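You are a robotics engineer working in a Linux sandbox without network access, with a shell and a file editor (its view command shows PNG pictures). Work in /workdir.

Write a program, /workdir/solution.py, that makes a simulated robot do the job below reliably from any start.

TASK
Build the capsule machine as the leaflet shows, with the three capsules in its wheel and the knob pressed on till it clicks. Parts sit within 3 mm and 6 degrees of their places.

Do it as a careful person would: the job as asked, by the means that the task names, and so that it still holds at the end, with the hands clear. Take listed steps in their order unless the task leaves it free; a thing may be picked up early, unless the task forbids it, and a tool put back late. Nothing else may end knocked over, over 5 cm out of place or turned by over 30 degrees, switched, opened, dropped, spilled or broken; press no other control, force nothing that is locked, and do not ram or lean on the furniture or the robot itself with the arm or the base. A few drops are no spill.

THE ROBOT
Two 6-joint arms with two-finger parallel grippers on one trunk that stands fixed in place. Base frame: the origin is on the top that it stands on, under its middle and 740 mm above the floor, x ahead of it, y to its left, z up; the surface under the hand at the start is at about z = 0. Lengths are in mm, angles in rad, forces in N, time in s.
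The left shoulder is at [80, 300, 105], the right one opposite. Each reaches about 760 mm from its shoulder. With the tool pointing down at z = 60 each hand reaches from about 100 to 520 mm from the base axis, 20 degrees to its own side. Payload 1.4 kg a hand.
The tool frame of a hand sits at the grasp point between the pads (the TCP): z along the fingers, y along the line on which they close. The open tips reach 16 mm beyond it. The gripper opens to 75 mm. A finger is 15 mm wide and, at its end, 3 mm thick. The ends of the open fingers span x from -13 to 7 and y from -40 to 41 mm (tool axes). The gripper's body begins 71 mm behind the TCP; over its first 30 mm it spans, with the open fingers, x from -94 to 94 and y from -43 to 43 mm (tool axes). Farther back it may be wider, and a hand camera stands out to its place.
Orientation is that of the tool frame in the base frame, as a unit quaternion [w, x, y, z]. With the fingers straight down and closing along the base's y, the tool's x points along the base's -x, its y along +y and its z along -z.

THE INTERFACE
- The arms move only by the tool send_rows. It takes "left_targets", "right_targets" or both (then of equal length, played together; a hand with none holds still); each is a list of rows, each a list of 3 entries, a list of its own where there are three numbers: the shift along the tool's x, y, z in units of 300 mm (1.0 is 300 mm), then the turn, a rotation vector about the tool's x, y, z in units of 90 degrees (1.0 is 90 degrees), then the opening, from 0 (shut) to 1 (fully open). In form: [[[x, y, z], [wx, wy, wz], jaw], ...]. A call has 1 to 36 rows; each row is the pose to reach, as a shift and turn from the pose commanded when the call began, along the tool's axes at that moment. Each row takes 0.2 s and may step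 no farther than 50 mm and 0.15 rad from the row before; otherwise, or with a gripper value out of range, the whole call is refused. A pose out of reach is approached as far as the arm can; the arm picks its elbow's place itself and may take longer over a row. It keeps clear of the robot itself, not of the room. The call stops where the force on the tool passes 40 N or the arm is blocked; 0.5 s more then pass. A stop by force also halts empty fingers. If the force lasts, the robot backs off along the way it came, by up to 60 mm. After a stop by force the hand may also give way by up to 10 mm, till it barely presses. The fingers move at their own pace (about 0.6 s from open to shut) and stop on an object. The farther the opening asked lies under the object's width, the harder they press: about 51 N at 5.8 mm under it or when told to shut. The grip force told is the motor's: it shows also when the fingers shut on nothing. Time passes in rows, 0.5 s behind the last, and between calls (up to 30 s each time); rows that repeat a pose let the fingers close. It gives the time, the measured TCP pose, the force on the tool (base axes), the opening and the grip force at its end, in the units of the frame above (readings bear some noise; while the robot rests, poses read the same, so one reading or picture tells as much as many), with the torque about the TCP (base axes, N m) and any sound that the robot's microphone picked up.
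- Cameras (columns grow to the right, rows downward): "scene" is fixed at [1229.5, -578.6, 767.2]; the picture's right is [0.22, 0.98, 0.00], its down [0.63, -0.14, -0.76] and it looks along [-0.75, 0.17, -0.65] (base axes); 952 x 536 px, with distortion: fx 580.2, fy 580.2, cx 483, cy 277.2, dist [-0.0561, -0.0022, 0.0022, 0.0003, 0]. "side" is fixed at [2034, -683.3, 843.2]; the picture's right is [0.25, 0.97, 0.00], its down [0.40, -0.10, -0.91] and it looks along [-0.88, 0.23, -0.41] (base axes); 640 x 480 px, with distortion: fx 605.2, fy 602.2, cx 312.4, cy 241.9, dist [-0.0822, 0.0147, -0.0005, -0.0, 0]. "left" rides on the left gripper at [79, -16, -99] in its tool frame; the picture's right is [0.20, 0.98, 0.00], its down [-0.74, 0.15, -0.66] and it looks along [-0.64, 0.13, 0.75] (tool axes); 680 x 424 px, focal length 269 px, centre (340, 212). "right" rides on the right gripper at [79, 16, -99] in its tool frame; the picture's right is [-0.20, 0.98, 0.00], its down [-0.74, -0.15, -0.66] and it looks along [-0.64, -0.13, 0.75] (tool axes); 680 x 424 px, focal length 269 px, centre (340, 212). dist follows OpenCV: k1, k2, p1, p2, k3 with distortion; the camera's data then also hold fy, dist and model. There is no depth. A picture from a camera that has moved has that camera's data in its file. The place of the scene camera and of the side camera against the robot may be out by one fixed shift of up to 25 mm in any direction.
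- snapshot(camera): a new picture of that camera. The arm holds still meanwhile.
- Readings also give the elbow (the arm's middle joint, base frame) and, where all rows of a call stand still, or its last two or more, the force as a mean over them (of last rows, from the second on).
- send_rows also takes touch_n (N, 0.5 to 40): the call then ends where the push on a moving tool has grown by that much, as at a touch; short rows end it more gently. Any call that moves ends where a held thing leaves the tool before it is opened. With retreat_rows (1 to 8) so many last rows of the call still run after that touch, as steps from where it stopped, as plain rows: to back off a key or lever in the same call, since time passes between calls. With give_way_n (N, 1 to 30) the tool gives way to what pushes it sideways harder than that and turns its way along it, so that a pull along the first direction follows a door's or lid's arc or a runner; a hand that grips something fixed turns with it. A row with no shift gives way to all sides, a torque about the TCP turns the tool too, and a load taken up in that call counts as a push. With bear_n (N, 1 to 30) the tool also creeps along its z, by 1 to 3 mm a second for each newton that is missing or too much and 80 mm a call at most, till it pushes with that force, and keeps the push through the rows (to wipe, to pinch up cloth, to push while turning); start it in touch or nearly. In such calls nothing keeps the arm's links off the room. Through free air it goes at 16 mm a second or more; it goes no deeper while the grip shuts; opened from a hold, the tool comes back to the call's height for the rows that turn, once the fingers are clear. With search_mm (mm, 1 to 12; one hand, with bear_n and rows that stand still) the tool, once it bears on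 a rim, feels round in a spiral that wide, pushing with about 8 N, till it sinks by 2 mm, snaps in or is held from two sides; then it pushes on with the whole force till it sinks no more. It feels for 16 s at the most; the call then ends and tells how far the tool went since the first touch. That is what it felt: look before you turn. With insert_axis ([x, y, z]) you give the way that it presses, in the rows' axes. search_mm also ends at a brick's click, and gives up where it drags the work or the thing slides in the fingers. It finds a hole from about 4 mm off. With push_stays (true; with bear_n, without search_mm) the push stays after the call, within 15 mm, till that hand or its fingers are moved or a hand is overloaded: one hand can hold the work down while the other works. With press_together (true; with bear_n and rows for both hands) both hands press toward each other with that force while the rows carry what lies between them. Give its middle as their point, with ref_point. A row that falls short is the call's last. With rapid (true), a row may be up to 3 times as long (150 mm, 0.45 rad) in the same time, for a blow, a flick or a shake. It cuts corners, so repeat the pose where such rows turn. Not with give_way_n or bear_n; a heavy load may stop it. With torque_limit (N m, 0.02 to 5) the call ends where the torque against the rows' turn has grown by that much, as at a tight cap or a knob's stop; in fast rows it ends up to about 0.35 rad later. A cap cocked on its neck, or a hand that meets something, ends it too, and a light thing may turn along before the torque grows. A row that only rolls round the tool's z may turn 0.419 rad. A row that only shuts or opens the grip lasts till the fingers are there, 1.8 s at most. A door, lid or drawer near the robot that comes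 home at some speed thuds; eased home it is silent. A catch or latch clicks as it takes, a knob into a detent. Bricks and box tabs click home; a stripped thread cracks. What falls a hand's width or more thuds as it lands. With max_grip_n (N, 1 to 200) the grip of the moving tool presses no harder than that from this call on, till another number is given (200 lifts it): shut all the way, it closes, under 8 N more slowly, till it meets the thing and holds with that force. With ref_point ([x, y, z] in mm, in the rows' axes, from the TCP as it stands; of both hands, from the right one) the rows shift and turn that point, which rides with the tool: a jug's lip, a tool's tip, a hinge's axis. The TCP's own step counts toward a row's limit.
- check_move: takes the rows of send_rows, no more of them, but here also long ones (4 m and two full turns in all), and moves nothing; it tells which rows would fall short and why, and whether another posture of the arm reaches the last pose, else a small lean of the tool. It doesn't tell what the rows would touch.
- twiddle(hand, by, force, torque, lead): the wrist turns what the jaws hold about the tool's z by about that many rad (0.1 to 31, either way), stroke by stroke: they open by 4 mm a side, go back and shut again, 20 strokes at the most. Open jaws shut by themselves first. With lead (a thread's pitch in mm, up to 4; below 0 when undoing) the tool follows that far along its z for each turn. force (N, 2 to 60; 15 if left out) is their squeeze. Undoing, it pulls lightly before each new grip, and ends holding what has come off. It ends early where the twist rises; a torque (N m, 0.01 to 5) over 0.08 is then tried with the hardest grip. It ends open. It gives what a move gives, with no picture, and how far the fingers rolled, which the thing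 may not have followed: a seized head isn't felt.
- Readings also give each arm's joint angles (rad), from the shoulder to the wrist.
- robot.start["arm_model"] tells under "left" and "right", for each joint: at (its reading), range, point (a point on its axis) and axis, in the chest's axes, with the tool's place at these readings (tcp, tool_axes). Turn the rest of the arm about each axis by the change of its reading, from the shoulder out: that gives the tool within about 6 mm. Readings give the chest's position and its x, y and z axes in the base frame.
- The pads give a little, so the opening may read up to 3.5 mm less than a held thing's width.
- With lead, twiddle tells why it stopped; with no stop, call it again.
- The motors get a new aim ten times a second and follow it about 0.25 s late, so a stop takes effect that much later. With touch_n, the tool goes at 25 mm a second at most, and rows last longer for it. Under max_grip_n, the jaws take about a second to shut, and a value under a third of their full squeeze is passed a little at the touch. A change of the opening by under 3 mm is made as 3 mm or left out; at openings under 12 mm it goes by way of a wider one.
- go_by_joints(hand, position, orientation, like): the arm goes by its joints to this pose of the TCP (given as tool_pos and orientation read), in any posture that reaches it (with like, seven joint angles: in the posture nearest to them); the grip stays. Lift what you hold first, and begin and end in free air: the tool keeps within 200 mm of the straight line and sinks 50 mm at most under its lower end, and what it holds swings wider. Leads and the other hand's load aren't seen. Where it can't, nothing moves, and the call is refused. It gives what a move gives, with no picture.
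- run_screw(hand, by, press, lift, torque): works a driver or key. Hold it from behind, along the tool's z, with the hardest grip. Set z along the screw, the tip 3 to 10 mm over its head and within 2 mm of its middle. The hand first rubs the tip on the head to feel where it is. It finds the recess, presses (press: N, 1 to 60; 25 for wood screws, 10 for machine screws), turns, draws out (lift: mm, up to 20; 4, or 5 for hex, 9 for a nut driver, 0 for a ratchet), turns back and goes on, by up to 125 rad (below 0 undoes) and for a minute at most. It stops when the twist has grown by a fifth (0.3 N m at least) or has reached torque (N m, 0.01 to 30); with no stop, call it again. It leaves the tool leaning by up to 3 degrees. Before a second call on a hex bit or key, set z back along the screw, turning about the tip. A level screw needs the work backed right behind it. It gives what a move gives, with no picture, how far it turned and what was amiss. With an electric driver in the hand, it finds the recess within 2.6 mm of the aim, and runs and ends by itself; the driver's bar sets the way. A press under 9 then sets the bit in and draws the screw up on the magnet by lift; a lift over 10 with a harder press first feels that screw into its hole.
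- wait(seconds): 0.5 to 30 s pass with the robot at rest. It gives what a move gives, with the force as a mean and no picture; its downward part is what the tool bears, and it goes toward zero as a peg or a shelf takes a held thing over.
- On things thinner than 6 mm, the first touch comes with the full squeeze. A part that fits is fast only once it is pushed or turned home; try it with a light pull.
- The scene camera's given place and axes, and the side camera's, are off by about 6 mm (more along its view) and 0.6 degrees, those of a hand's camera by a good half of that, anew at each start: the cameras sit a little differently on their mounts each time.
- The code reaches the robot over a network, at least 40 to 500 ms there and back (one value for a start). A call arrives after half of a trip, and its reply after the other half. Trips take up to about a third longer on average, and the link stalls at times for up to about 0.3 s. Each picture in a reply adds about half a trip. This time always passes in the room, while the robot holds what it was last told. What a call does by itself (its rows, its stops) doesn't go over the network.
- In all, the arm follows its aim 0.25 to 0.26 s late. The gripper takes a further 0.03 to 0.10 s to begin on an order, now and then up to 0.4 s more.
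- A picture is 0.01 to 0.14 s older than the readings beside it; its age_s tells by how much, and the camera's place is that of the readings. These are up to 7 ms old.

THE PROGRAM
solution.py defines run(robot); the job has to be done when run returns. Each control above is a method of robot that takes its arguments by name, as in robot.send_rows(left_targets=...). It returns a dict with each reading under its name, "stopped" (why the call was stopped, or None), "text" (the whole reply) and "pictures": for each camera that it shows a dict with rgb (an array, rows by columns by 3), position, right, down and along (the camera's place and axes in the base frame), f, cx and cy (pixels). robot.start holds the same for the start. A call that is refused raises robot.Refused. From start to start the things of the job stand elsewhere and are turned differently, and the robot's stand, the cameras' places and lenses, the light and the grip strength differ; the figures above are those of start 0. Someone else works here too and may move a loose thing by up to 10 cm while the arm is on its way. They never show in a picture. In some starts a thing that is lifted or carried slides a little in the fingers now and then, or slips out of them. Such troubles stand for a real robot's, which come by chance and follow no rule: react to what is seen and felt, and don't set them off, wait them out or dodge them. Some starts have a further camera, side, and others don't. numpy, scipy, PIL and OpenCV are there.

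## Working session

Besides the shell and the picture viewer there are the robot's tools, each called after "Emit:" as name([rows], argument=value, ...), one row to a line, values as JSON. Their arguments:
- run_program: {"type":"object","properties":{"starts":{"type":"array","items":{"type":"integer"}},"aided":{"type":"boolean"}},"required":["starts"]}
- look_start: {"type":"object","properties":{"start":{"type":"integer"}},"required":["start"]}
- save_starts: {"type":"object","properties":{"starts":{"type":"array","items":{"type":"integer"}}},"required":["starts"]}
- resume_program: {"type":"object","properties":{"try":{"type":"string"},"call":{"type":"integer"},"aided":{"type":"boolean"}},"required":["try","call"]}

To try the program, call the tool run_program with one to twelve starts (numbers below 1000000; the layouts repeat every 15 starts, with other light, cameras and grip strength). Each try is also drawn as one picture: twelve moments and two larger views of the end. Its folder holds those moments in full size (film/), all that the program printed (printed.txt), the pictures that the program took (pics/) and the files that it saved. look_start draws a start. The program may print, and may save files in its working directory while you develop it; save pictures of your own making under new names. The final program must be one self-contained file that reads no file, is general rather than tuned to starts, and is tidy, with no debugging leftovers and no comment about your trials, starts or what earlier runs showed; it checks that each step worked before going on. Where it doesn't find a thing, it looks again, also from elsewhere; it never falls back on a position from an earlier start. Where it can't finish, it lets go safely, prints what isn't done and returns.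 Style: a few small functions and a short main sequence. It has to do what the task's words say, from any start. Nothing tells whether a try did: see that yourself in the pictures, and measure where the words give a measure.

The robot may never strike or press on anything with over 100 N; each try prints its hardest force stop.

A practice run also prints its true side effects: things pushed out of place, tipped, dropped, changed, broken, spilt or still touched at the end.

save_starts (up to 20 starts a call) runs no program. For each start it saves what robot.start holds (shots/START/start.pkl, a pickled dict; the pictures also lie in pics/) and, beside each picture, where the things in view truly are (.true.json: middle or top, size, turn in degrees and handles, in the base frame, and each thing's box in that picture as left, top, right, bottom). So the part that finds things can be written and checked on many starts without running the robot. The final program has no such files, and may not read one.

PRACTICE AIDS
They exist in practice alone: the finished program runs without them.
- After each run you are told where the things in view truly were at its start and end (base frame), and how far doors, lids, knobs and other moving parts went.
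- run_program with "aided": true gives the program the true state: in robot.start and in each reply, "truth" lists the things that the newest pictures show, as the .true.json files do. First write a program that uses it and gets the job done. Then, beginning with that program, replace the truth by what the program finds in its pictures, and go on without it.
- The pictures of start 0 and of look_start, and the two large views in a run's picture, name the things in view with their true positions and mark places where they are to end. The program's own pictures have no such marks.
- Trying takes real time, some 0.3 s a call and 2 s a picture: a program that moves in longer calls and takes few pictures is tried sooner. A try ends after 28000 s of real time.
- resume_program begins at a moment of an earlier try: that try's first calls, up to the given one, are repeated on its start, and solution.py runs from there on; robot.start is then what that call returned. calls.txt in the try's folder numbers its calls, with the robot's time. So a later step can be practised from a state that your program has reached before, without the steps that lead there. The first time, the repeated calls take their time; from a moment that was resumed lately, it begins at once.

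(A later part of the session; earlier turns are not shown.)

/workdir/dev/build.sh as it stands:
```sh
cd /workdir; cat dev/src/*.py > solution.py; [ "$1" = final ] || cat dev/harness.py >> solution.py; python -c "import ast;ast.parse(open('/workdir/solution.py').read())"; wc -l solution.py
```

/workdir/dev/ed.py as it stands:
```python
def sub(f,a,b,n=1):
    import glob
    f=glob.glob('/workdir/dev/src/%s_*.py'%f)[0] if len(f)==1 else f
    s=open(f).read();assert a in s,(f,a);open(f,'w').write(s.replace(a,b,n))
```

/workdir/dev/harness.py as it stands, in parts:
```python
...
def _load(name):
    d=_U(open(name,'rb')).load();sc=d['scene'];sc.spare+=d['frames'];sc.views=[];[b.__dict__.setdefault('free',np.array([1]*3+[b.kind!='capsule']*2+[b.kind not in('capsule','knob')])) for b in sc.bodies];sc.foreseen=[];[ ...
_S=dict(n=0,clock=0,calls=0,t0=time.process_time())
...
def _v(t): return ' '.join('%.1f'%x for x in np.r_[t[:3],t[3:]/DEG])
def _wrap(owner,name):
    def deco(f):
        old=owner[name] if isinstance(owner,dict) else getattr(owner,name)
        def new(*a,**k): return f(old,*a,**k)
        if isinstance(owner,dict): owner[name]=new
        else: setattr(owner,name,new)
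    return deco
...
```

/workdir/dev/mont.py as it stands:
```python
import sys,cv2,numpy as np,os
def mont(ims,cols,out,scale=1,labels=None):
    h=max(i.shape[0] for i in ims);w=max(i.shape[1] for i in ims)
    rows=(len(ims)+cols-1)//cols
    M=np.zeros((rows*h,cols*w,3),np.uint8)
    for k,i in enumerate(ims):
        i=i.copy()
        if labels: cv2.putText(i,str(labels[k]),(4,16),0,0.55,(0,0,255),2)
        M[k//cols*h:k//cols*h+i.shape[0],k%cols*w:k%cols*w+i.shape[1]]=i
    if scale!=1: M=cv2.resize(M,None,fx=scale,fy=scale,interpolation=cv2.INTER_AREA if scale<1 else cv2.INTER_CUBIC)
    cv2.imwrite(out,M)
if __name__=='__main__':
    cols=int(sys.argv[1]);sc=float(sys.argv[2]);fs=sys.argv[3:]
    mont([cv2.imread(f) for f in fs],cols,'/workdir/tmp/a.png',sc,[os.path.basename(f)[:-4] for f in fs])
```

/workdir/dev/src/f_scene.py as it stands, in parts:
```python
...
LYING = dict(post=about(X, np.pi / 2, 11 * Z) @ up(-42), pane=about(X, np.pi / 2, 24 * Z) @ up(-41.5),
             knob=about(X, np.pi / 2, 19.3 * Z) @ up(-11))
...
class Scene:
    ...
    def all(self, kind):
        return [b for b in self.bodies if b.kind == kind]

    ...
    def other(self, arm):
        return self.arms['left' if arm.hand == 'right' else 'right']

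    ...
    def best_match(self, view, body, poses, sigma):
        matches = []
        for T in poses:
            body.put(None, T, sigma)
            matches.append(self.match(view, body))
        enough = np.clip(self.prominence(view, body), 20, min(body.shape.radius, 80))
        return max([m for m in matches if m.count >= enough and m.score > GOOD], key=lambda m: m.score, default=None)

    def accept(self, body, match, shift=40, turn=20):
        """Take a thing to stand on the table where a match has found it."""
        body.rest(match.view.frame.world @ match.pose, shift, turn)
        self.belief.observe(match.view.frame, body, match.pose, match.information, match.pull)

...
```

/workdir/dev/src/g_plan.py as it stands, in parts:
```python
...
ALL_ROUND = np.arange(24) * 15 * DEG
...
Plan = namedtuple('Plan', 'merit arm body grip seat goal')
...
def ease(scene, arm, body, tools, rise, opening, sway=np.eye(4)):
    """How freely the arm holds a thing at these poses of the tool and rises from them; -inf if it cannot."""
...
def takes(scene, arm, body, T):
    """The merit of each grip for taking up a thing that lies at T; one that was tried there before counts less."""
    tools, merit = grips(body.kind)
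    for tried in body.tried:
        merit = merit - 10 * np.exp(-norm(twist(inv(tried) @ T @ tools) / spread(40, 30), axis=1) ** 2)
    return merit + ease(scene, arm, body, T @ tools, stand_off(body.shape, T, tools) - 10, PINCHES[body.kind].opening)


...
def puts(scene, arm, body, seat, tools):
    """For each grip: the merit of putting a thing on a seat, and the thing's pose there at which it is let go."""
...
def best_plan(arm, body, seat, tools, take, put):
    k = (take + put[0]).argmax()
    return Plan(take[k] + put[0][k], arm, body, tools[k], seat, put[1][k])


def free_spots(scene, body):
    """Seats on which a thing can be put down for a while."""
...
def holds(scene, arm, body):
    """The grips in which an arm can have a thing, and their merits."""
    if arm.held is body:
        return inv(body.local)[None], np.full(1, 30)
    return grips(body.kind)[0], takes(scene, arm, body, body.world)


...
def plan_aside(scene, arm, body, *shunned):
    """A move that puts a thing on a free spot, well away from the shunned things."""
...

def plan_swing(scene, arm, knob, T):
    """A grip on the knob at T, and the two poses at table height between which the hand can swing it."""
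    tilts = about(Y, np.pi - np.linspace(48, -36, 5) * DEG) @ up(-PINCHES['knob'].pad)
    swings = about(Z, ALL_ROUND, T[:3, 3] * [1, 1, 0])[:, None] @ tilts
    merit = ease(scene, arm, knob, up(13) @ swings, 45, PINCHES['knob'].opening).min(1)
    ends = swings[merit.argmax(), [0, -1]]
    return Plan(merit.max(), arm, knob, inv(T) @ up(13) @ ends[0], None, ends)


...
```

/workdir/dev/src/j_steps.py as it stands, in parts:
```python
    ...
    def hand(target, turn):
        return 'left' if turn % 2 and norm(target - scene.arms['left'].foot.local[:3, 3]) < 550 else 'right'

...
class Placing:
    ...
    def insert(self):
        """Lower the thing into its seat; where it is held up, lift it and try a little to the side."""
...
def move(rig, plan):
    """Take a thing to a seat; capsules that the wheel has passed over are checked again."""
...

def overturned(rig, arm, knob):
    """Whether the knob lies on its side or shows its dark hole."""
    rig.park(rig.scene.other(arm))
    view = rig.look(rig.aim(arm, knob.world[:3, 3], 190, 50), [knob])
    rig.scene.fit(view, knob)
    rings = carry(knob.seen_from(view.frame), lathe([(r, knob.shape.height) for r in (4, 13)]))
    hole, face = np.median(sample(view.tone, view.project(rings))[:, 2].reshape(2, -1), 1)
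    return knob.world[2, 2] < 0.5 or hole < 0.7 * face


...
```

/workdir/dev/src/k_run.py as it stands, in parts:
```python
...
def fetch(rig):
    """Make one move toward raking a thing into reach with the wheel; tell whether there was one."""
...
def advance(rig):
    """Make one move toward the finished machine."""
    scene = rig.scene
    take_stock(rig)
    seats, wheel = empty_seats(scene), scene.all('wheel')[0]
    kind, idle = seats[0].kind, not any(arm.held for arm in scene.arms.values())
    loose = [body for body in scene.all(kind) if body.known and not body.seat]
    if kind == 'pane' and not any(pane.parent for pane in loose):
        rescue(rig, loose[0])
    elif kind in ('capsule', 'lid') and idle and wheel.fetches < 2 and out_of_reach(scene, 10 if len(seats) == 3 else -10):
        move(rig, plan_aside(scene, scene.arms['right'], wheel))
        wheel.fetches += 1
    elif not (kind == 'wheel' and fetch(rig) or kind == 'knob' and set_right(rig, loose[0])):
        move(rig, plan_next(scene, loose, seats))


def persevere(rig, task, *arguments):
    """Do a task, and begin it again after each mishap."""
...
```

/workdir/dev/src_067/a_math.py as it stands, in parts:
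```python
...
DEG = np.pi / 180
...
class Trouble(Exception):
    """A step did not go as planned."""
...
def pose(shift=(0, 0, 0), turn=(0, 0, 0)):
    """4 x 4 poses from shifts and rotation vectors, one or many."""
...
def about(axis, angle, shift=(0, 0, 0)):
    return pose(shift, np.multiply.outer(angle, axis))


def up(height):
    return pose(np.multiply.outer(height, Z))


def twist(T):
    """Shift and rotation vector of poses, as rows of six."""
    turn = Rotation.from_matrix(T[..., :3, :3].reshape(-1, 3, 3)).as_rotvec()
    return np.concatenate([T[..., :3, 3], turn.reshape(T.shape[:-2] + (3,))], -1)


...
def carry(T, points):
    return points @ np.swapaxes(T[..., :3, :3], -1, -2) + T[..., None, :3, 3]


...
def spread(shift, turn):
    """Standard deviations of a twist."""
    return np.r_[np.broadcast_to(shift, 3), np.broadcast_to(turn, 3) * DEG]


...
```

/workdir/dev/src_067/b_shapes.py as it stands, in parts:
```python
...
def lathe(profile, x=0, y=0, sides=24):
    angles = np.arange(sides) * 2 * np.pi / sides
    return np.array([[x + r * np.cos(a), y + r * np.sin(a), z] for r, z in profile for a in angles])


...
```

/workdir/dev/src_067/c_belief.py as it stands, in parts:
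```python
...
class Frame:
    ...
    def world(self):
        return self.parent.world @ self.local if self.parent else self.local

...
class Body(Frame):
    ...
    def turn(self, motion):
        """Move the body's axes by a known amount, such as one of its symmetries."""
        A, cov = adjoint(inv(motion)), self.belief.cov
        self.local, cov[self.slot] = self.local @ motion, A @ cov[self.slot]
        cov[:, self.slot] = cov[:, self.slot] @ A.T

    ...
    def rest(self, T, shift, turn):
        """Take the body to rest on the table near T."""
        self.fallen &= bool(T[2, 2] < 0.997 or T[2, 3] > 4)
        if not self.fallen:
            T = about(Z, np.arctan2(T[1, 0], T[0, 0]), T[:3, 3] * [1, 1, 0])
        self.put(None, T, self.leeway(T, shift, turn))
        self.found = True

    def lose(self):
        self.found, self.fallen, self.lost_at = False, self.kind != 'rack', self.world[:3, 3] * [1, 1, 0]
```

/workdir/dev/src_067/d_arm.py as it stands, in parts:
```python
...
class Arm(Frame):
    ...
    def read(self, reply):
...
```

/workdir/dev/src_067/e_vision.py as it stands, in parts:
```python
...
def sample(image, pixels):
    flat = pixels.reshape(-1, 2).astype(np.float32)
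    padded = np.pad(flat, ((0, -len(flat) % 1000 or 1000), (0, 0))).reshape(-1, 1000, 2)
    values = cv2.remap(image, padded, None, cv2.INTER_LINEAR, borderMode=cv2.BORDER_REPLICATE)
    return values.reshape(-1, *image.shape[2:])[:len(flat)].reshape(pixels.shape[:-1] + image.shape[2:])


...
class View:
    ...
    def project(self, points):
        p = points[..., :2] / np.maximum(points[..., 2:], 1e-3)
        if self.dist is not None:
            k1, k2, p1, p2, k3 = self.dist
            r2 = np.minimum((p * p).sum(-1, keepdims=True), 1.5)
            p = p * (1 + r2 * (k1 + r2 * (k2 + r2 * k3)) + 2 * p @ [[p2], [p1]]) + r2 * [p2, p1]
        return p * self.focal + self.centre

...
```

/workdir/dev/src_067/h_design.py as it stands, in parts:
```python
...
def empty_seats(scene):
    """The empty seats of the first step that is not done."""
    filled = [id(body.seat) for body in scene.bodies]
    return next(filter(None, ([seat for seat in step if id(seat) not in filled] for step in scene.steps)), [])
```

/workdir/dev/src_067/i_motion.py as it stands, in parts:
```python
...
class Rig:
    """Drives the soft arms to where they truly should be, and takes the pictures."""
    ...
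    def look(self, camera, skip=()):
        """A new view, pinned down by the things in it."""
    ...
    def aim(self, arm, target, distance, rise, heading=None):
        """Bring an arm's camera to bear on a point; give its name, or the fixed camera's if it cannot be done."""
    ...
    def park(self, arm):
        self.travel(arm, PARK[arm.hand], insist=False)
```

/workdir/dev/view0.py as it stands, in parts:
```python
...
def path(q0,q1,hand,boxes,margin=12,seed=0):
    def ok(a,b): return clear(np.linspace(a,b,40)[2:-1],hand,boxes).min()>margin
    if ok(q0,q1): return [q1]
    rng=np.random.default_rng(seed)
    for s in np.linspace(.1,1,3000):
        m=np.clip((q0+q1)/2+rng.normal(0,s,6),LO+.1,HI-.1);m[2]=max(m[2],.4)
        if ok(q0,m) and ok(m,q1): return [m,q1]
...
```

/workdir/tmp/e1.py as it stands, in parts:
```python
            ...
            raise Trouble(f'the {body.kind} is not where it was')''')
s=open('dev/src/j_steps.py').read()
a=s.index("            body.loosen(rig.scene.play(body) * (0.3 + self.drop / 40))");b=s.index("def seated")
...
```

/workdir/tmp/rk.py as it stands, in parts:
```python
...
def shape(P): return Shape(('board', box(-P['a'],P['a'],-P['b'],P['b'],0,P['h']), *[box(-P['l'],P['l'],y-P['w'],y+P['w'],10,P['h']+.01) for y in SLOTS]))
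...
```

```bash
cd /workdir && cat > tmp/t12.py <<'E'
exec(open('/workdir/dev/lib.py').read())
sc=_load('runs/040_start221/c1145.pkl')['scene'];knob=sc.all('knob')[0];arm=sc.arms['right']
tilts=about(Y,np.pi-np.linspace(48,-36,5)*DEG)@up(-8)
for sp in free_spots(sc,knob):
    T=sp.place;print(T[:2,3].round(),'r %.0f'%norm(T[:2,3]-[60,-300]),['%.0f'%plan_swing(sc,a,knob,T).merit for a in sc.arms.values()],end='; ')
print()
for b in sc.bodies: b.found=b.kind=='mast'
for r in range(200,560,40):
    T=pose((60+r,-300,0));m=ease(sc,arm,knob,up(13)@about(Z,ALL_ROUND,T[:3,3])[:,None]@tilts,45,62).min(1);print(r,' '.join('%3.0f'%x if x>-99 else '  .' for x in m))
E
python tmp/t12.py
```

```text
[345.   9.] r 421 ['-inf', '-inf']; [221.  61.] r 396 ['-inf', '17']; [292.  62.] r 430 ['-0', '16']; [ 454. -379.] r 402 ['-inf', '-inf']; [399. -43.] r 425 ['-inf', '-inf']; [ 420. -450.] r 390 ['-inf', '-inf']; [185. 132.] r 449 ['-inf', '17']; [ 490. -449.] r 456 ['-inf', '-inf']; [ 525. -378.] r 472 ['-inf', '-inf']; [ 348. -379.] r 299 ['-inf', '-inf']; [ 491. -520.] r 484 ['-inf', '-inf']; [ 578. -324.] r 518 ['-inf', '-inf']; [ 399. -114.] r 387 ['-inf', '-inf']; [ 561. -448.] r 523 ['-inf', '-inf']; [ 295. -327.] r 236 ['-inf', '-inf']; [ 613. -253.] r 554 ['-inf', '-inf']; [ 562. -519.] r 548 ['-inf', '-inf']; [ 614. -395.] r 562 ['-inf', '-inf']; [ 260. -398.] r 223 ['-inf', '-inf']; [ 648. -324.] r 589 ['-inf', '-inf']; [ 562. -590.] r 580 ['-inf', '-inf']; [ 632. -483.] r 601 ['-inf', '-inf']; [ 224. -328.] r 167 ['-inf', '-inf']; [ 329. -221.] r 281 ['-inf', '-inf']; 
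200   .   .   .   .  12  16   .   .   .   .   .   .   .   .   .   .   .   .   .  21  14   .   .   .
240   .   .   .   .   2  19   .   .   .   .   .   .   .   .   .   .   .   .   .  20   5   .   .   .
280   .   .   .   .   .  17   .   .   .   .   .   .   .   .   .   .   .   .   .  18   .   .   .   .
320   .   .   .   .   .   5   .   .   .   .   .   .   .   .   .   .   .   .  17  10   .   .   .   .
360   .   .   .   .   .   .   3   .   .   .   .   .   .   .   .   .   .   .  16   .   .   .   .   .
400   .   .   .   .   .   .   .   .   .   .   .   .   .   .   .   .   .   .   3   .   .   .   .   .
440   .   .   .   .   .   .   .   .   .   .   .   .   .   .   .   .   .   .   .   .   .   .   .   .
480   .   .   .   .   .   .   .   .   .   .   .   .   .   .   .   .   .   .   .   .   .   .   .   .
520   .   .   .   .   .   .   .   .   .   .   .   .   .   .   .   .   .   .   .   .   .   .   .   .
```

```bash
cd /workdir && python - <<'E'
import sys;sys.path.insert(0,'dev')
s=open('dev/src/g_plan.py').read();s=s[:s.index('def plan_swing')]+'''ON_SIDE, OVER = about(Z, ALL_ROUND[::2]) @ LYING['knob'], about(X, np.pi, 22 * Z)


def plan_tip(scene, arm, knob):
    """A move that lays the knob on its side, such that the next one can stand it on its other face."""
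    tools, take = holds(scene, arm, knob)
    best = Plan(-np.inf, arm, knob, None, None, None)
    for spot in itertools.takewhile(lambda _: best.merit < 28, free_spots(scene, knob)):
        onward = puts(scene, arm, knob, spot, tools)[0]
        for place in spot.place @ ON_SIDE:
            second = (takes(scene, arm, knob, place @ OVER) + onward).max()
            if second > best.merit:
                side = spot._replace(place=place)
                first = best_plan(arm, knob, side, tools, take, puts(scene, arm, knob, side, tools))
                best = max(best, first._replace(merit=min(first.merit, second)), key=lambda plan: plan.merit)
    return best
'''
open('dev/src/g_plan.py','w').write(s)
s=open('dev/src/j_steps.py').read();s=s[:s.index('def overturned')]+'''def shows_hole(rig, arm, knob):
    """See from near by how the knob lies; tell whether its dark hole is on top."""
    scene = rig.scene
    rig.park(scene.other(arm))
    view = rig.look(rig.aim(arm, knob.world[:3, 3], 190, 50), [knob])
    match = scene.best_match(view, knob, [knob.world, *knob.world @ ON_SIDE], spread([8, 8, 5], 8))
    knob.lose()
    if not match:
        raise Trouble('the knob is not where it was')
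    scene.accept(knob, match, 10, 10)
    rings = carry(match.pose, lathe([(r, knob.shape.height) for r in (4, 13)]))
    hole, face = np.median(sample(view.tone, view.project(rings))[:, 2].reshape(2, -1), 1)
    return knob.world[2, 2] > 0.5 and hole < 0.7 * face


def set_right(rig, knob):
    """Make one move toward standing a dropped knob on its hole again, by way of its side."""
    scene = rig.scene
    arm = max(scene.arms.values(), key=lambda a: (a.held is knob, holds(scene, a, knob)[1].max()))
    overturned = not arm.held and knob.world[2, 2] > 0.5 and shows_hole(rig, arm, knob)
    if overturned and (plan := plan_tip(scene, arm, knob)).merit > 0:
        move(rig, plan)
        knob.turn(OVER)
    elif overturned or arm.held or knob.world[2, 2] < 0.5:
        move(rig, plan_aside(scene, arm, knob, *[knob, scene.housing] * bool(overturned)))
    else:
        knob.lost_at = None
'''
open('dev/src/j_steps.py','w').write(s)
from ed import sub
sub('k',"    elif not (kind == 'wheel' and fetch(rig) or kind == 'knob' and set_right(rig, loose[0])):","    elif kind == 'knob' and loose[0].lost_at is not None and loose[0].parent is not scene.housing:\n        set_right(rig, loose[0])\n    elif not (kind == 'wheel' and fetch(rig)):")
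E
cat > tmp/t11.py <<'E'
exec(open('/workdir/dev/lib.py').read())
import re as _re
for run in sys.argv[1:]:
    f=max(glob.glob('runs/%s/c*.pkl'%run),key=lambda f:int(_re.findall(r'c(\d+).pkl',f)[0]))
    sc=_load(f)['scene'];knob=sc.all('knob')[0]
    if empty_seats(sc)[0].kind!='knob' or knob.parent: continue
    arm=max(sc.arms.values(),key=lambda a:takes(sc,a,knob,knob.world).max());t=time.time();p=plan_tip(sc,arm,knob)
    s=run+' %s %s %.0f %.1fs'%(knob.world[:2,3].round(),arm.hand[0],p.merit,time.time()-t)
    if p.merit>0:
        knob.fallen=True;knob.rest(p.goal@OVER,1,1);arm=max(sc.arms.values(),key=lambda a:takes(sc,a,knob,knob.world).max())
        try: a=plan_aside(sc,arm,knob);s+=' -> %s %s then %.0f %s'%(p.goal[:2,3].round(),arm.hand[0],a.merit,a.goal[:2,3].round())
        except Trouble as e: s+=str(e)
    print(s,flush=True)
E
(timeout 25 python tmp/t11.py 040_start219 040_start221 040_start223 &) ; timeout 25 python tmp/t11.py 040_start224 040_start226 040_start234; sleep 1
```

```text
040_start219 [223. 101.] r 45 0.7s -> [211.  67.] l then 46 [221.  61.]
040_start224 [ 514. -129.] r 31 0.7s -> [371. -56.] r then 39 [381. -61.]
040_start221 [387. -25.] r 45 1.5s -> [211.  67.] l then 46 [221.  61.]
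040_start226 [178.  26.] r 48 0.8s -> [230.  56.] r then 50 [221.  61.]
040_start234 [221. 103.] r 44 0.8s -> [230.  56.] r then 44 [221.  61.]
040_start223 [376. -50.] r 45 2.4s -> [264.  50.] l then 46 [292.  27.]
```

```bash
cd /workdir && cat > dev/hooks.py <<'E'
def dev_run(robot):
    t0=time.time();rig=Rig(robot);sc=rig.scene;knob=sc.all('knob')[0];side=int(robot.start['right_tool_pos'][0]*10)%2
    @_wrap(Rig,'call')
    def _(old,*a,**k):
        if time.time()-t0>660 or _S['calls']>380: raise RuntimeError('enough')
        return old(*a,**k)
    @_wrap(globals(),'shows_hole')
    def _(old,rig,arm,knob):
        r=old(rig,arm,knob);print('hole',r,_v(twist(knob.world)),'pic',_S['n']);return r or not _S.get('k')
    persevere(rig,survey);sc.steps=sc.steps[-1:];knob.lost_at=knob.world[:3,3]
    for k in range(8):
        _S['k']=k;persevere(rig,advance);print(k,'side' if side else '',knob.world[:3,3].round(),knob.world[:3,2].round(2),'calls',_S['calls'],'%.0fs'%(time.time()-t0))
        if side and k==0: knob.lose()
        if knob.lost_at is None: break
    for a in sc.arms.values(): rig.park(a)
E
bash dev/build.sh
```

```text
2398 solution.py
```

Emit:
run_program(starts=[2,4,7,9,11,14], aided=true)

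```text
start 2: the program ran to its end; ended at 179 s after 85 calls; force stops 0; side effects: none; picture: runs/068_start2/film.png
truly, at the start (base frame, mm): machine housing middle [386.0, -255.0, 54.0], turned 133.0 degrees; capsule ramp middle [307.0, -19.0, 20.0], turned 142.0 degrees; catch cup middle [273.0, 64.0, 14.0], turned -92.0 degrees; deck plate middle [492.0, -480.0, 14.0], turned 49.0 degrees; dosing wheel middle [685.0, -668.0, 59.0], turned 43.0 degrees; prize capsule middle [700.0, -503.0, 15.0], turned 178.0 degrees; prize capsule middle [764.0, -571.0, 15.0], turned -140.0 degrees; prize capsule middle [764.0, -398.0, 15.0], turned -149.0 degrees; grooved post middle [203.0, 6.0, 47.0], turned 119.0 degrees; window pane middle [279.0, -95.0, 52.0], turned 135.0 degrees; grooved post middle [74.0, -118.0, 47.0], turned 147.0 degrees; window pane middle [244.0, -131.0, 52.0], turned 135.0 degrees; grooved post middle [151.0, -27.0, 47.0], turned 127.0 degrees; window pane middle [209.0, -166.0, 52.0], turned 135.0 degrees; grooved post middle [33.0, -181.0, 47.0], turned 124.0 degrees; window pane middle [173.0, -202.0, 52.0], turned 135.0 degrees
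truly, at the end (base frame, mm): machine housing middle [386.0, -255.0, 54.0], turned 133.0 degrees; capsule ramp middle [307.0, -19.0, 20.0], turned 142.0 degrees; catch cup middle [273.0, 64.0, 14.0], turned -92.0 degrees; deck plate middle [492.0, -480.0, 14.0], turned 49.0 degrees; dosing wheel middle [685.0, -668.0, 59.0], turned 43.0 degrees; prize capsule middle [700.0, -503.0, 15.0], turned 178.0 degrees; prize capsule middle [764.0, -571.0, 15.0], turned -140.0 degrees; prize capsule middle [764.0, -398.0, 15.0], turned -149.0 degrees; grooved post middle [203.0, 6.0, 47.0], turned 119.0 degrees; window pane middle [279.0, -95.0, 52.0], turned 135.0 degrees; grooved post middle [74.0, -118.0, 47.0], turned 147.0 degrees; window pane middle [244.0, -131.0, 52.0], turned 135.0 degrees; grooved post middle [151.0, -27.0, 47.0], turned 127.0 degrees; window pane middle [209.0, -166.0, 52.0], turned 135.0 degrees; grooved post middle [33.0, -181.0, 47.0], turned 124.0 degrees; window pane middle [173.0, -202.0, 52.0], turned 135.0 degrees
hole False 169.6 -325.1 5.9 0.4 0.0 23.8 pic 11
0 side [399. -78.   0.] [0. 0. 1.] calls 77 183s
hole False 396.7 -80.6 7.0 0.5 0.1 -4.3 pic 27
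1 side [397. -81.   7.] [ 0.   -0.01  1.  ] calls 83 194s

start 4: the program ran to its end; ended at 249 s after 108 calls; force stops 0; side effects: none; picture: runs/068_start4/film.png
truly, at the start (base frame, mm): machine housing middle [405.0, -261.0, 54.0], turned 136.0 degrees; capsule ramp middle [377.0, -68.0, 20.0], turned -118.0 degrees; catch cup middle [522.0, -142.0, 14.0], turned -155.0 degrees; deck plate middle [488.0, -458.0, 14.0], turned -138.0 degrees; dosing wheel middle [593.0, -649.0, 59.0], turned -160.0 degrees; prize capsule middle [569.0, -191.0, 15.0], turned -135.0 degrees; prize capsule middle [664.0, -486.0, 15.0], turned -143.0 degrees; prize capsule middle [725.0, -429.0, 15.0], turned -152.0 degrees; grooved post middle [278.0, -46.0, 47.0], turned 95.0 degrees; window pane middle [264.0, -127.0, 52.0], turned 143.0 degrees; grooved post middle [96.0, 19.0, 47.0], turned 166.0 degrees; window pane middle [234.0, -166.0, 52.0], turned 143.0 degrees; grooved post middle [157.0, 0.0, 47.0], turned 152.0 degrees; window pane middle [204.0, -206.0, 52.0], turned 143.0 degrees; grooved post middle [110.0, -68.0, 47.0], turned 153.0 degrees; window pane middle [173.0, -246.0, 52.0], turned 143.0 degrees
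truly, at the end (base frame, mm): machine housing middle [405.0, -261.0, 54.0], turned 136.0 degrees; capsule ramp middle [377.0, -68.0, 20.0], turned -118.0 degrees; catch cup middle [522.0, -142.0, 14.0], turned -155.0 degrees; deck plate middle [488.0, -458.0, 14.0], turned -138.0 degrees; dosing wheel middle [593.0, -649.0, 59.0], turned -160.0 degrees; prize capsule middle [569.0, -191.0, 15.0], turned -135.0 degrees; prize capsule middle [664.0, -486.0, 15.0], turned -143.0 degrees; prize capsule middle [725.0, -429.0, 15.0], turned -152.0 degrees; grooved post middle [278.0, -46.0, 47.0], turned 95.0 degrees; window pane middle [264.0, -127.0, 52.0], turned 143.0 degrees; grooved post middle [96.0, 19.0, 47.0], turned 166.0 degrees; window pane middle [234.0, -166.0, 52.0], turned 143.0 degrees; grooved post middle [157.0, 0.0, 47.0], turned 152.0 degrees; window pane middle [204.0, -206.0, 52.0], turned 143.0 degrees; grooved post middle [110.0, -68.0, 47.0], turned 153.0 degrees; window pane middle [173.0, -246.0, 52.0], turned 143.0 degrees
hole False 324.2 66.7 0.0 0.0 0.0 8.3 pic 11
0 side [232. 108.  27.] [-1.   -0.08 -0.  ] calls 77 175s
Trying again: no place to set the knob down
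Trying again: no place to set the knob down
Trying again: no place to set the knob down
Trying again: no place to set the knob down
Trying again: no place to set the knob down

start 7: the program ran to its end; ended at 173 s after 76 calls; force stops 0; side effects: none; picture: runs/068_start7/film.png
truly, at the start (base frame, mm): machine housing middle [383.0, -247.0, 54.0], turned 141.0 degrees; capsule ramp middle [446.0, -63.0, 20.0], turned -118.0 degrees; catch cup middle [524.0, -126.0, 14.0], turned -110.0 degrees; deck plate middle [472.0, -432.0, 14.0], turned 134.0 degrees; dosing wheel middle [623.0, -526.0, 59.0], turned -54.0 degrees; prize capsule middle [688.0, -625.0, 15.0], turned -54.0 degrees; prize capsule middle [717.0, -428.0, 15.0], turned 116.0 degrees; prize capsule middle [772.0, -519.0, 15.0], turned 11.0 degrees; grooved post middle [233.0, 51.0, 47.0], turned 147.0 degrees; window pane middle [249.0, -101.0, 52.0], turned 139.0 degrees; grooved post middle [167.0, -3.0, 47.0], turned 108.0 degrees; window pane middle [216.0, -139.0, 52.0], turned 139.0 degrees; grooved post middle [74.0, -128.0, 47.0], turned 139.0 degrees; window pane middle [184.0, -176.0, 52.0], turned 139.0 degrees; grooved post middle [18.0, -174.0, 47.0], turned 176.0 degrees; window pane middle [151.0, -214.0, 52.0], turned 139.0 degrees
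truly, at the end (base frame, mm): machine housing middle [383.0, -247.0, 54.0], turned 141.0 degrees; capsule ramp middle [446.0, -63.0, 20.0], turned -118.0 degrees; catch cup middle [524.0, -126.0, 14.0], turned -110.0 degrees; deck plate middle [472.0, -432.0, 14.0], turned 134.0 degrees; dosing wheel middle [623.0, -526.0, 59.0], turned -54.0 degrees; prize capsule middle [688.0, -625.0, 15.0], turned -54.0 degrees; prize capsule middle [717.0, -428.0, 15.0], turned 116.0 degrees; prize capsule middle [772.0, -519.0, 15.0], turned 11.0 degrees; grooved post middle [233.0, 51.0, 47.0], turned 147.0 degrees; window pane middle [249.0, -101.0, 52.0], turned 139.0 degrees; grooved post middle [167.0, -3.0, 47.0], turned 108.0 degrees; window pane middle [216.0, -139.0, 52.0], turned 139.0 degrees; grooved post middle [74.0, -128.0, 47.0], turned 139.0 degrees; window pane middle [184.0, -176.0, 52.0], turned 139.0 degrees; grooved post middle [18.0, -174.0, 47.0], turned 176.0 degrees; window pane middle [151.0, -214.0, 52.0], turned 139.0 degrees
hole False 369.5 30.5 0.0 0.0 0.0 -30.8 pic 11
0  [186. 132.   0.] [0. 0. 1.] calls 69 176s
hole False 184.2 129.0 0.0 0.0 0.0 0.2 pic 22
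1  [184. 129.   0.] [0. 0. 1.] calls 74 186s

start 9: the program ran to its end; ended at 190 s after 84 calls; force stops 0; side effects: none; picture: runs/068_start9/film.png
truly, at the start (base frame, mm): machine housing middle [308.0, -291.0, 54.0], turned 133.0 degrees; capsule ramp middle [329.0, 29.0, 20.0], turned 14.0 degrees; catch cup middle [455.0, -191.0, 14.0], turned -124.0 degrees; deck plate middle [456.0, -400.0, 14.0], turned 137.0 degrees; dosing wheel middle [666.0, -578.0, 59.0], turned 111.0 degrees; prize capsule middle [650.0, -411.0, 15.0], turned 9.0 degrees; prize capsule middle [727.0, -478.0, 15.0], turned -17.0 degrees; prize capsule middle [758.0, -414.0, 15.0], turned -176.0 degrees; grooved post middle [130.0, -20.0, 47.0], turned 104.0 degrees; window pane middle [263.0, -73.0, 52.0], turned 130.0 degrees; grooved post middle [170.0, 80.0, 47.0], turned 129.0 degrees; window pane middle [224.0, -105.0, 52.0], turned 130.0 degrees; grooved post middle [17.0, -81.0, 47.0], turned 162.0 degrees; window pane middle [186.0, -137.0, 52.0], turned 130.0 degrees; grooved post middle [99.0, 34.0, 47.0], turned 136.0 degrees; window pane middle [148.0, -169.0, 52.0], turned 130.0 degrees
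truly, at the end (base frame, mm): machine housing middle [308.0, -291.0, 54.0], turned 133.0 degrees; capsule ramp middle [329.0, 29.0, 20.0], turned 14.0 degrees; catch cup middle [455.0, -191.0, 14.0], turned -124.0 degrees; deck plate middle [456.0, -400.0, 14.0], turned 137.0 degrees; dosing wheel middle [666.0, -578.0, 59.0], turned 111.0 degrees; prize capsule middle [650.0, -411.0, 15.0], turned 9.0 degrees; prize capsule middle [727.0, -478.0, 15.0], turned -17.0 degrees; prize capsule middle [758.0, -414.0, 15.0], turned -176.0 degrees; grooved post middle [130.0, -20.0, 47.0], turned 104.0 degrees; window pane middle [263.0, -73.0, 52.0], turned 130.0 degrees; grooved post middle [170.0, 80.0, 47.0], turned 129.0 degrees; window pane middle [224.0, -105.0, 52.0], turned 130.0 degrees; grooved post middle [17.0, -81.0, 47.0], turned 162.0 degrees; window pane middle [186.0, -137.0, 52.0], turned 130.0 degrees; grooved post middle [99.0, 34.0, 47.0], turned 136.0 degrees; window pane middle [148.0, -169.0, 52.0], turned 130.0 degrees
hole False 214.6 95.4 0.0 0.0 0.0 14.1 pic 11
0 side [379. -60.   0.] [0. 0. 1.] calls 76 199s
hole False 378.9 -61.8 0.0 0.0 0.0 -10.5 pic 25
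1 side [379. -62.   0.] [0. 0. 1.] calls 82 210s

start 11: the program ran to its end; ended at 287 s after 105 calls; force stops 0; side effects: none; picture: runs/068_start11/film.png
truly, at the start (base frame, mm): machine housing middle [439.0, -226.0, 54.0], turned -44.0 degrees; capsule ramp middle [279.0, -384.0, 20.0], turned 3.0 degrees; catch cup middle [265.0, 90.0, 14.0], turned -14.0 degrees; deck plate middle [506.0, -433.0, 14.0], turned 141.0 degrees; dosing wheel middle [729.0, -448.0, 59.0], turned 39.0 degrees; prize capsule middle [816.0, -386.0, 15.0], turned 8.0 degrees; prize capsule middle [617.0, -561.0, 15.0], turned 172.0 degrees; prize capsule middle [529.0, -591.0, 15.0], turned -89.0 degrees; grooved post middle [147.0, -46.0, 47.0], turned 125.0 degrees; window pane middle [294.0, -70.0, 52.0], turned 144.0 degrees; grooved post middle [194.0, 109.0, 47.0], turned 140.0 degrees; window pane middle [265.0, -111.0, 52.0], turned 144.0 degrees; grooved post middle [33.0, -183.0, 47.0], turned 120.0 degrees; window pane middle [235.0, -151.0, 52.0], turned 144.0 degrees; grooved post middle [137.0, 13.0, 47.0], turned 172.0 degrees; window pane middle [206.0, -192.0, 52.0], turned 144.0 degrees
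truly, at the end (base frame, mm): machine housing middle [439.0, -226.0, 54.0], turned -44.0 degrees; capsule ramp middle [279.0, -384.0, 20.0], turned 3.0 degrees; catch cup middle [265.0, 90.0, 14.0], turned -14.0 degrees; deck plate middle [506.0, -433.0, 14.0], turned 141.0 degrees; dosing wheel middle [729.0, -448.0, 59.0], turned 39.0 degrees; prize capsule middle [816.0, -386.0, 15.0], turned 8.0 degrees; prize capsule middle [617.0, -561.0, 15.0], turned 172.0 degrees; prize capsule middle [529.0, -591.0, 15.0], turned -89.0 degrees; grooved post middle [147.0, -46.0, 47.0], turned 125.0 degrees; window pane middle [294.0, -70.0, 52.0], turned 144.0 degrees; grooved post middle [194.0, 109.0, 47.0], turned 140.0 degrees; window pane middle [265.0, -111.0, 52.0], turned 144.0 degrees; grooved post middle [33.0, -183.0, 47.0], turned 120.0 degrees; window pane middle [235.0, -151.0, 52.0], turned 144.0 degrees; grooved post middle [137.0, 13.0, 47.0], turned 172.0 degrees; window pane middle [206.0, -192.0, 52.0], turned 144.0 degrees
hole False 377.3 -29.5 6.1 0.4 -0.4 17.4 pic 20
0  [223.  28.   0.] [0. 0. 1.] calls 100 290s
hole False 225.0 23.5 8.0 0.7 0.6 -75.0 pic 33
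1  [225.  24.   8.] [ 0.   -0.01  1.  ] calls 103 296s

start 14: the program ran to its end; ended at 318 s after 166 calls; force stops 0; side effects: caps knob is still touched; picture: runs/068_start14/film.png
truly, at the start (base frame, mm): machine housing middle [375.0, -269.0, 54.0], turned 146.0 degrees; capsule ramp middle [446.0, -74.0, 20.0], turned 106.0 degrees; catch cup middle [317.0, 84.0, 14.0], turned 144.0 degrees; deck plate middle [489.0, -456.0, 14.0], turned 136.0 degrees; dosing wheel middle [644.0, -656.0, 59.0], turned 168.0 degrees; prize capsule middle [522.0, -604.0, 15.0], turned 159.0 degrees; prize capsule middle [594.0, -536.0, 15.0], turned -166.0 degrees; prize capsule middle [729.0, -578.0, 15.0], turned -93.0 degrees; grooved post middle [203.0, 12.0, 47.0], turned 140.0 degrees; window pane middle [290.0, -81.0, 52.0], turned 127.0 degrees; grooved post middle [162.0, -7.0, 47.0], turned 142.0 degrees; window pane middle [250.0, -111.0, 52.0], turned 127.0 degrees; grooved post middle [60.0, -170.0, 47.0], turned 130.0 degrees; window pane middle [210.0, -141.0, 52.0], turned 127.0 degrees; grooved post middle [65.0, -103.0, 47.0], turned 157.0 degrees; window pane middle [170.0, -171.0, 52.0], turned 127.0 degrees
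truly, at the end (base frame, mm): machine housing middle [375.0, -269.0, 54.0], turned 146.0 degrees; capsule ramp middle [446.0, -74.0, 20.0], turned 106.0 degrees; catch cup middle [317.0, 84.0, 14.0], turned 144.0 degrees; deck plate middle [489.0, -456.0, 14.0], turned 136.0 degrees; dosing wheel middle [644.0, -656.0, 59.0], turned 168.0 degrees; prize capsule middle [522.0, -604.0, 15.0], turned 159.0 degrees; prize capsule middle [594.0, -536.0, 15.0], turned -166.0 degrees; prize capsule middle [729.0, -578.0, 15.0], turned -93.0 degrees; grooved post middle [203.0, 12.0, 47.0], turned 140.0 degrees; window pane middle [290.0, -81.0, 52.0], turned 127.0 degrees; grooved post middle [162.0, -7.0, 47.0], turned 142.0 degrees; window pane middle [250.0, -111.0, 52.0], turned 127.0 degrees; grooved post middle [60.0, -170.0, 47.0], turned 130.0 degrees; window pane middle [210.0, -141.0, 52.0], turned 127.0 degrees; grooved post middle [65.0, -103.0, 47.0], turned 157.0 degrees; window pane middle [170.0, -171.0, 52.0], turned 127.0 degrees
hole False 510.0 -134.6 5.1 0.5 -0.1 -45.4 pic 11
Trying again: the right arm is held up
hole False 509.1 -132.4 5.0 0.3 -0.1 -45.4 pic 17
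0 side [ 521. -228.   29.] [-0.03 -1.   -0.04] calls 107 229s
Trying again: the right arm is held up
Trying again: no place to set the knob down
Trying again: no place to set the knob down
Trying again: no place to set the knob down
Trying again: no place to set the knob down
```

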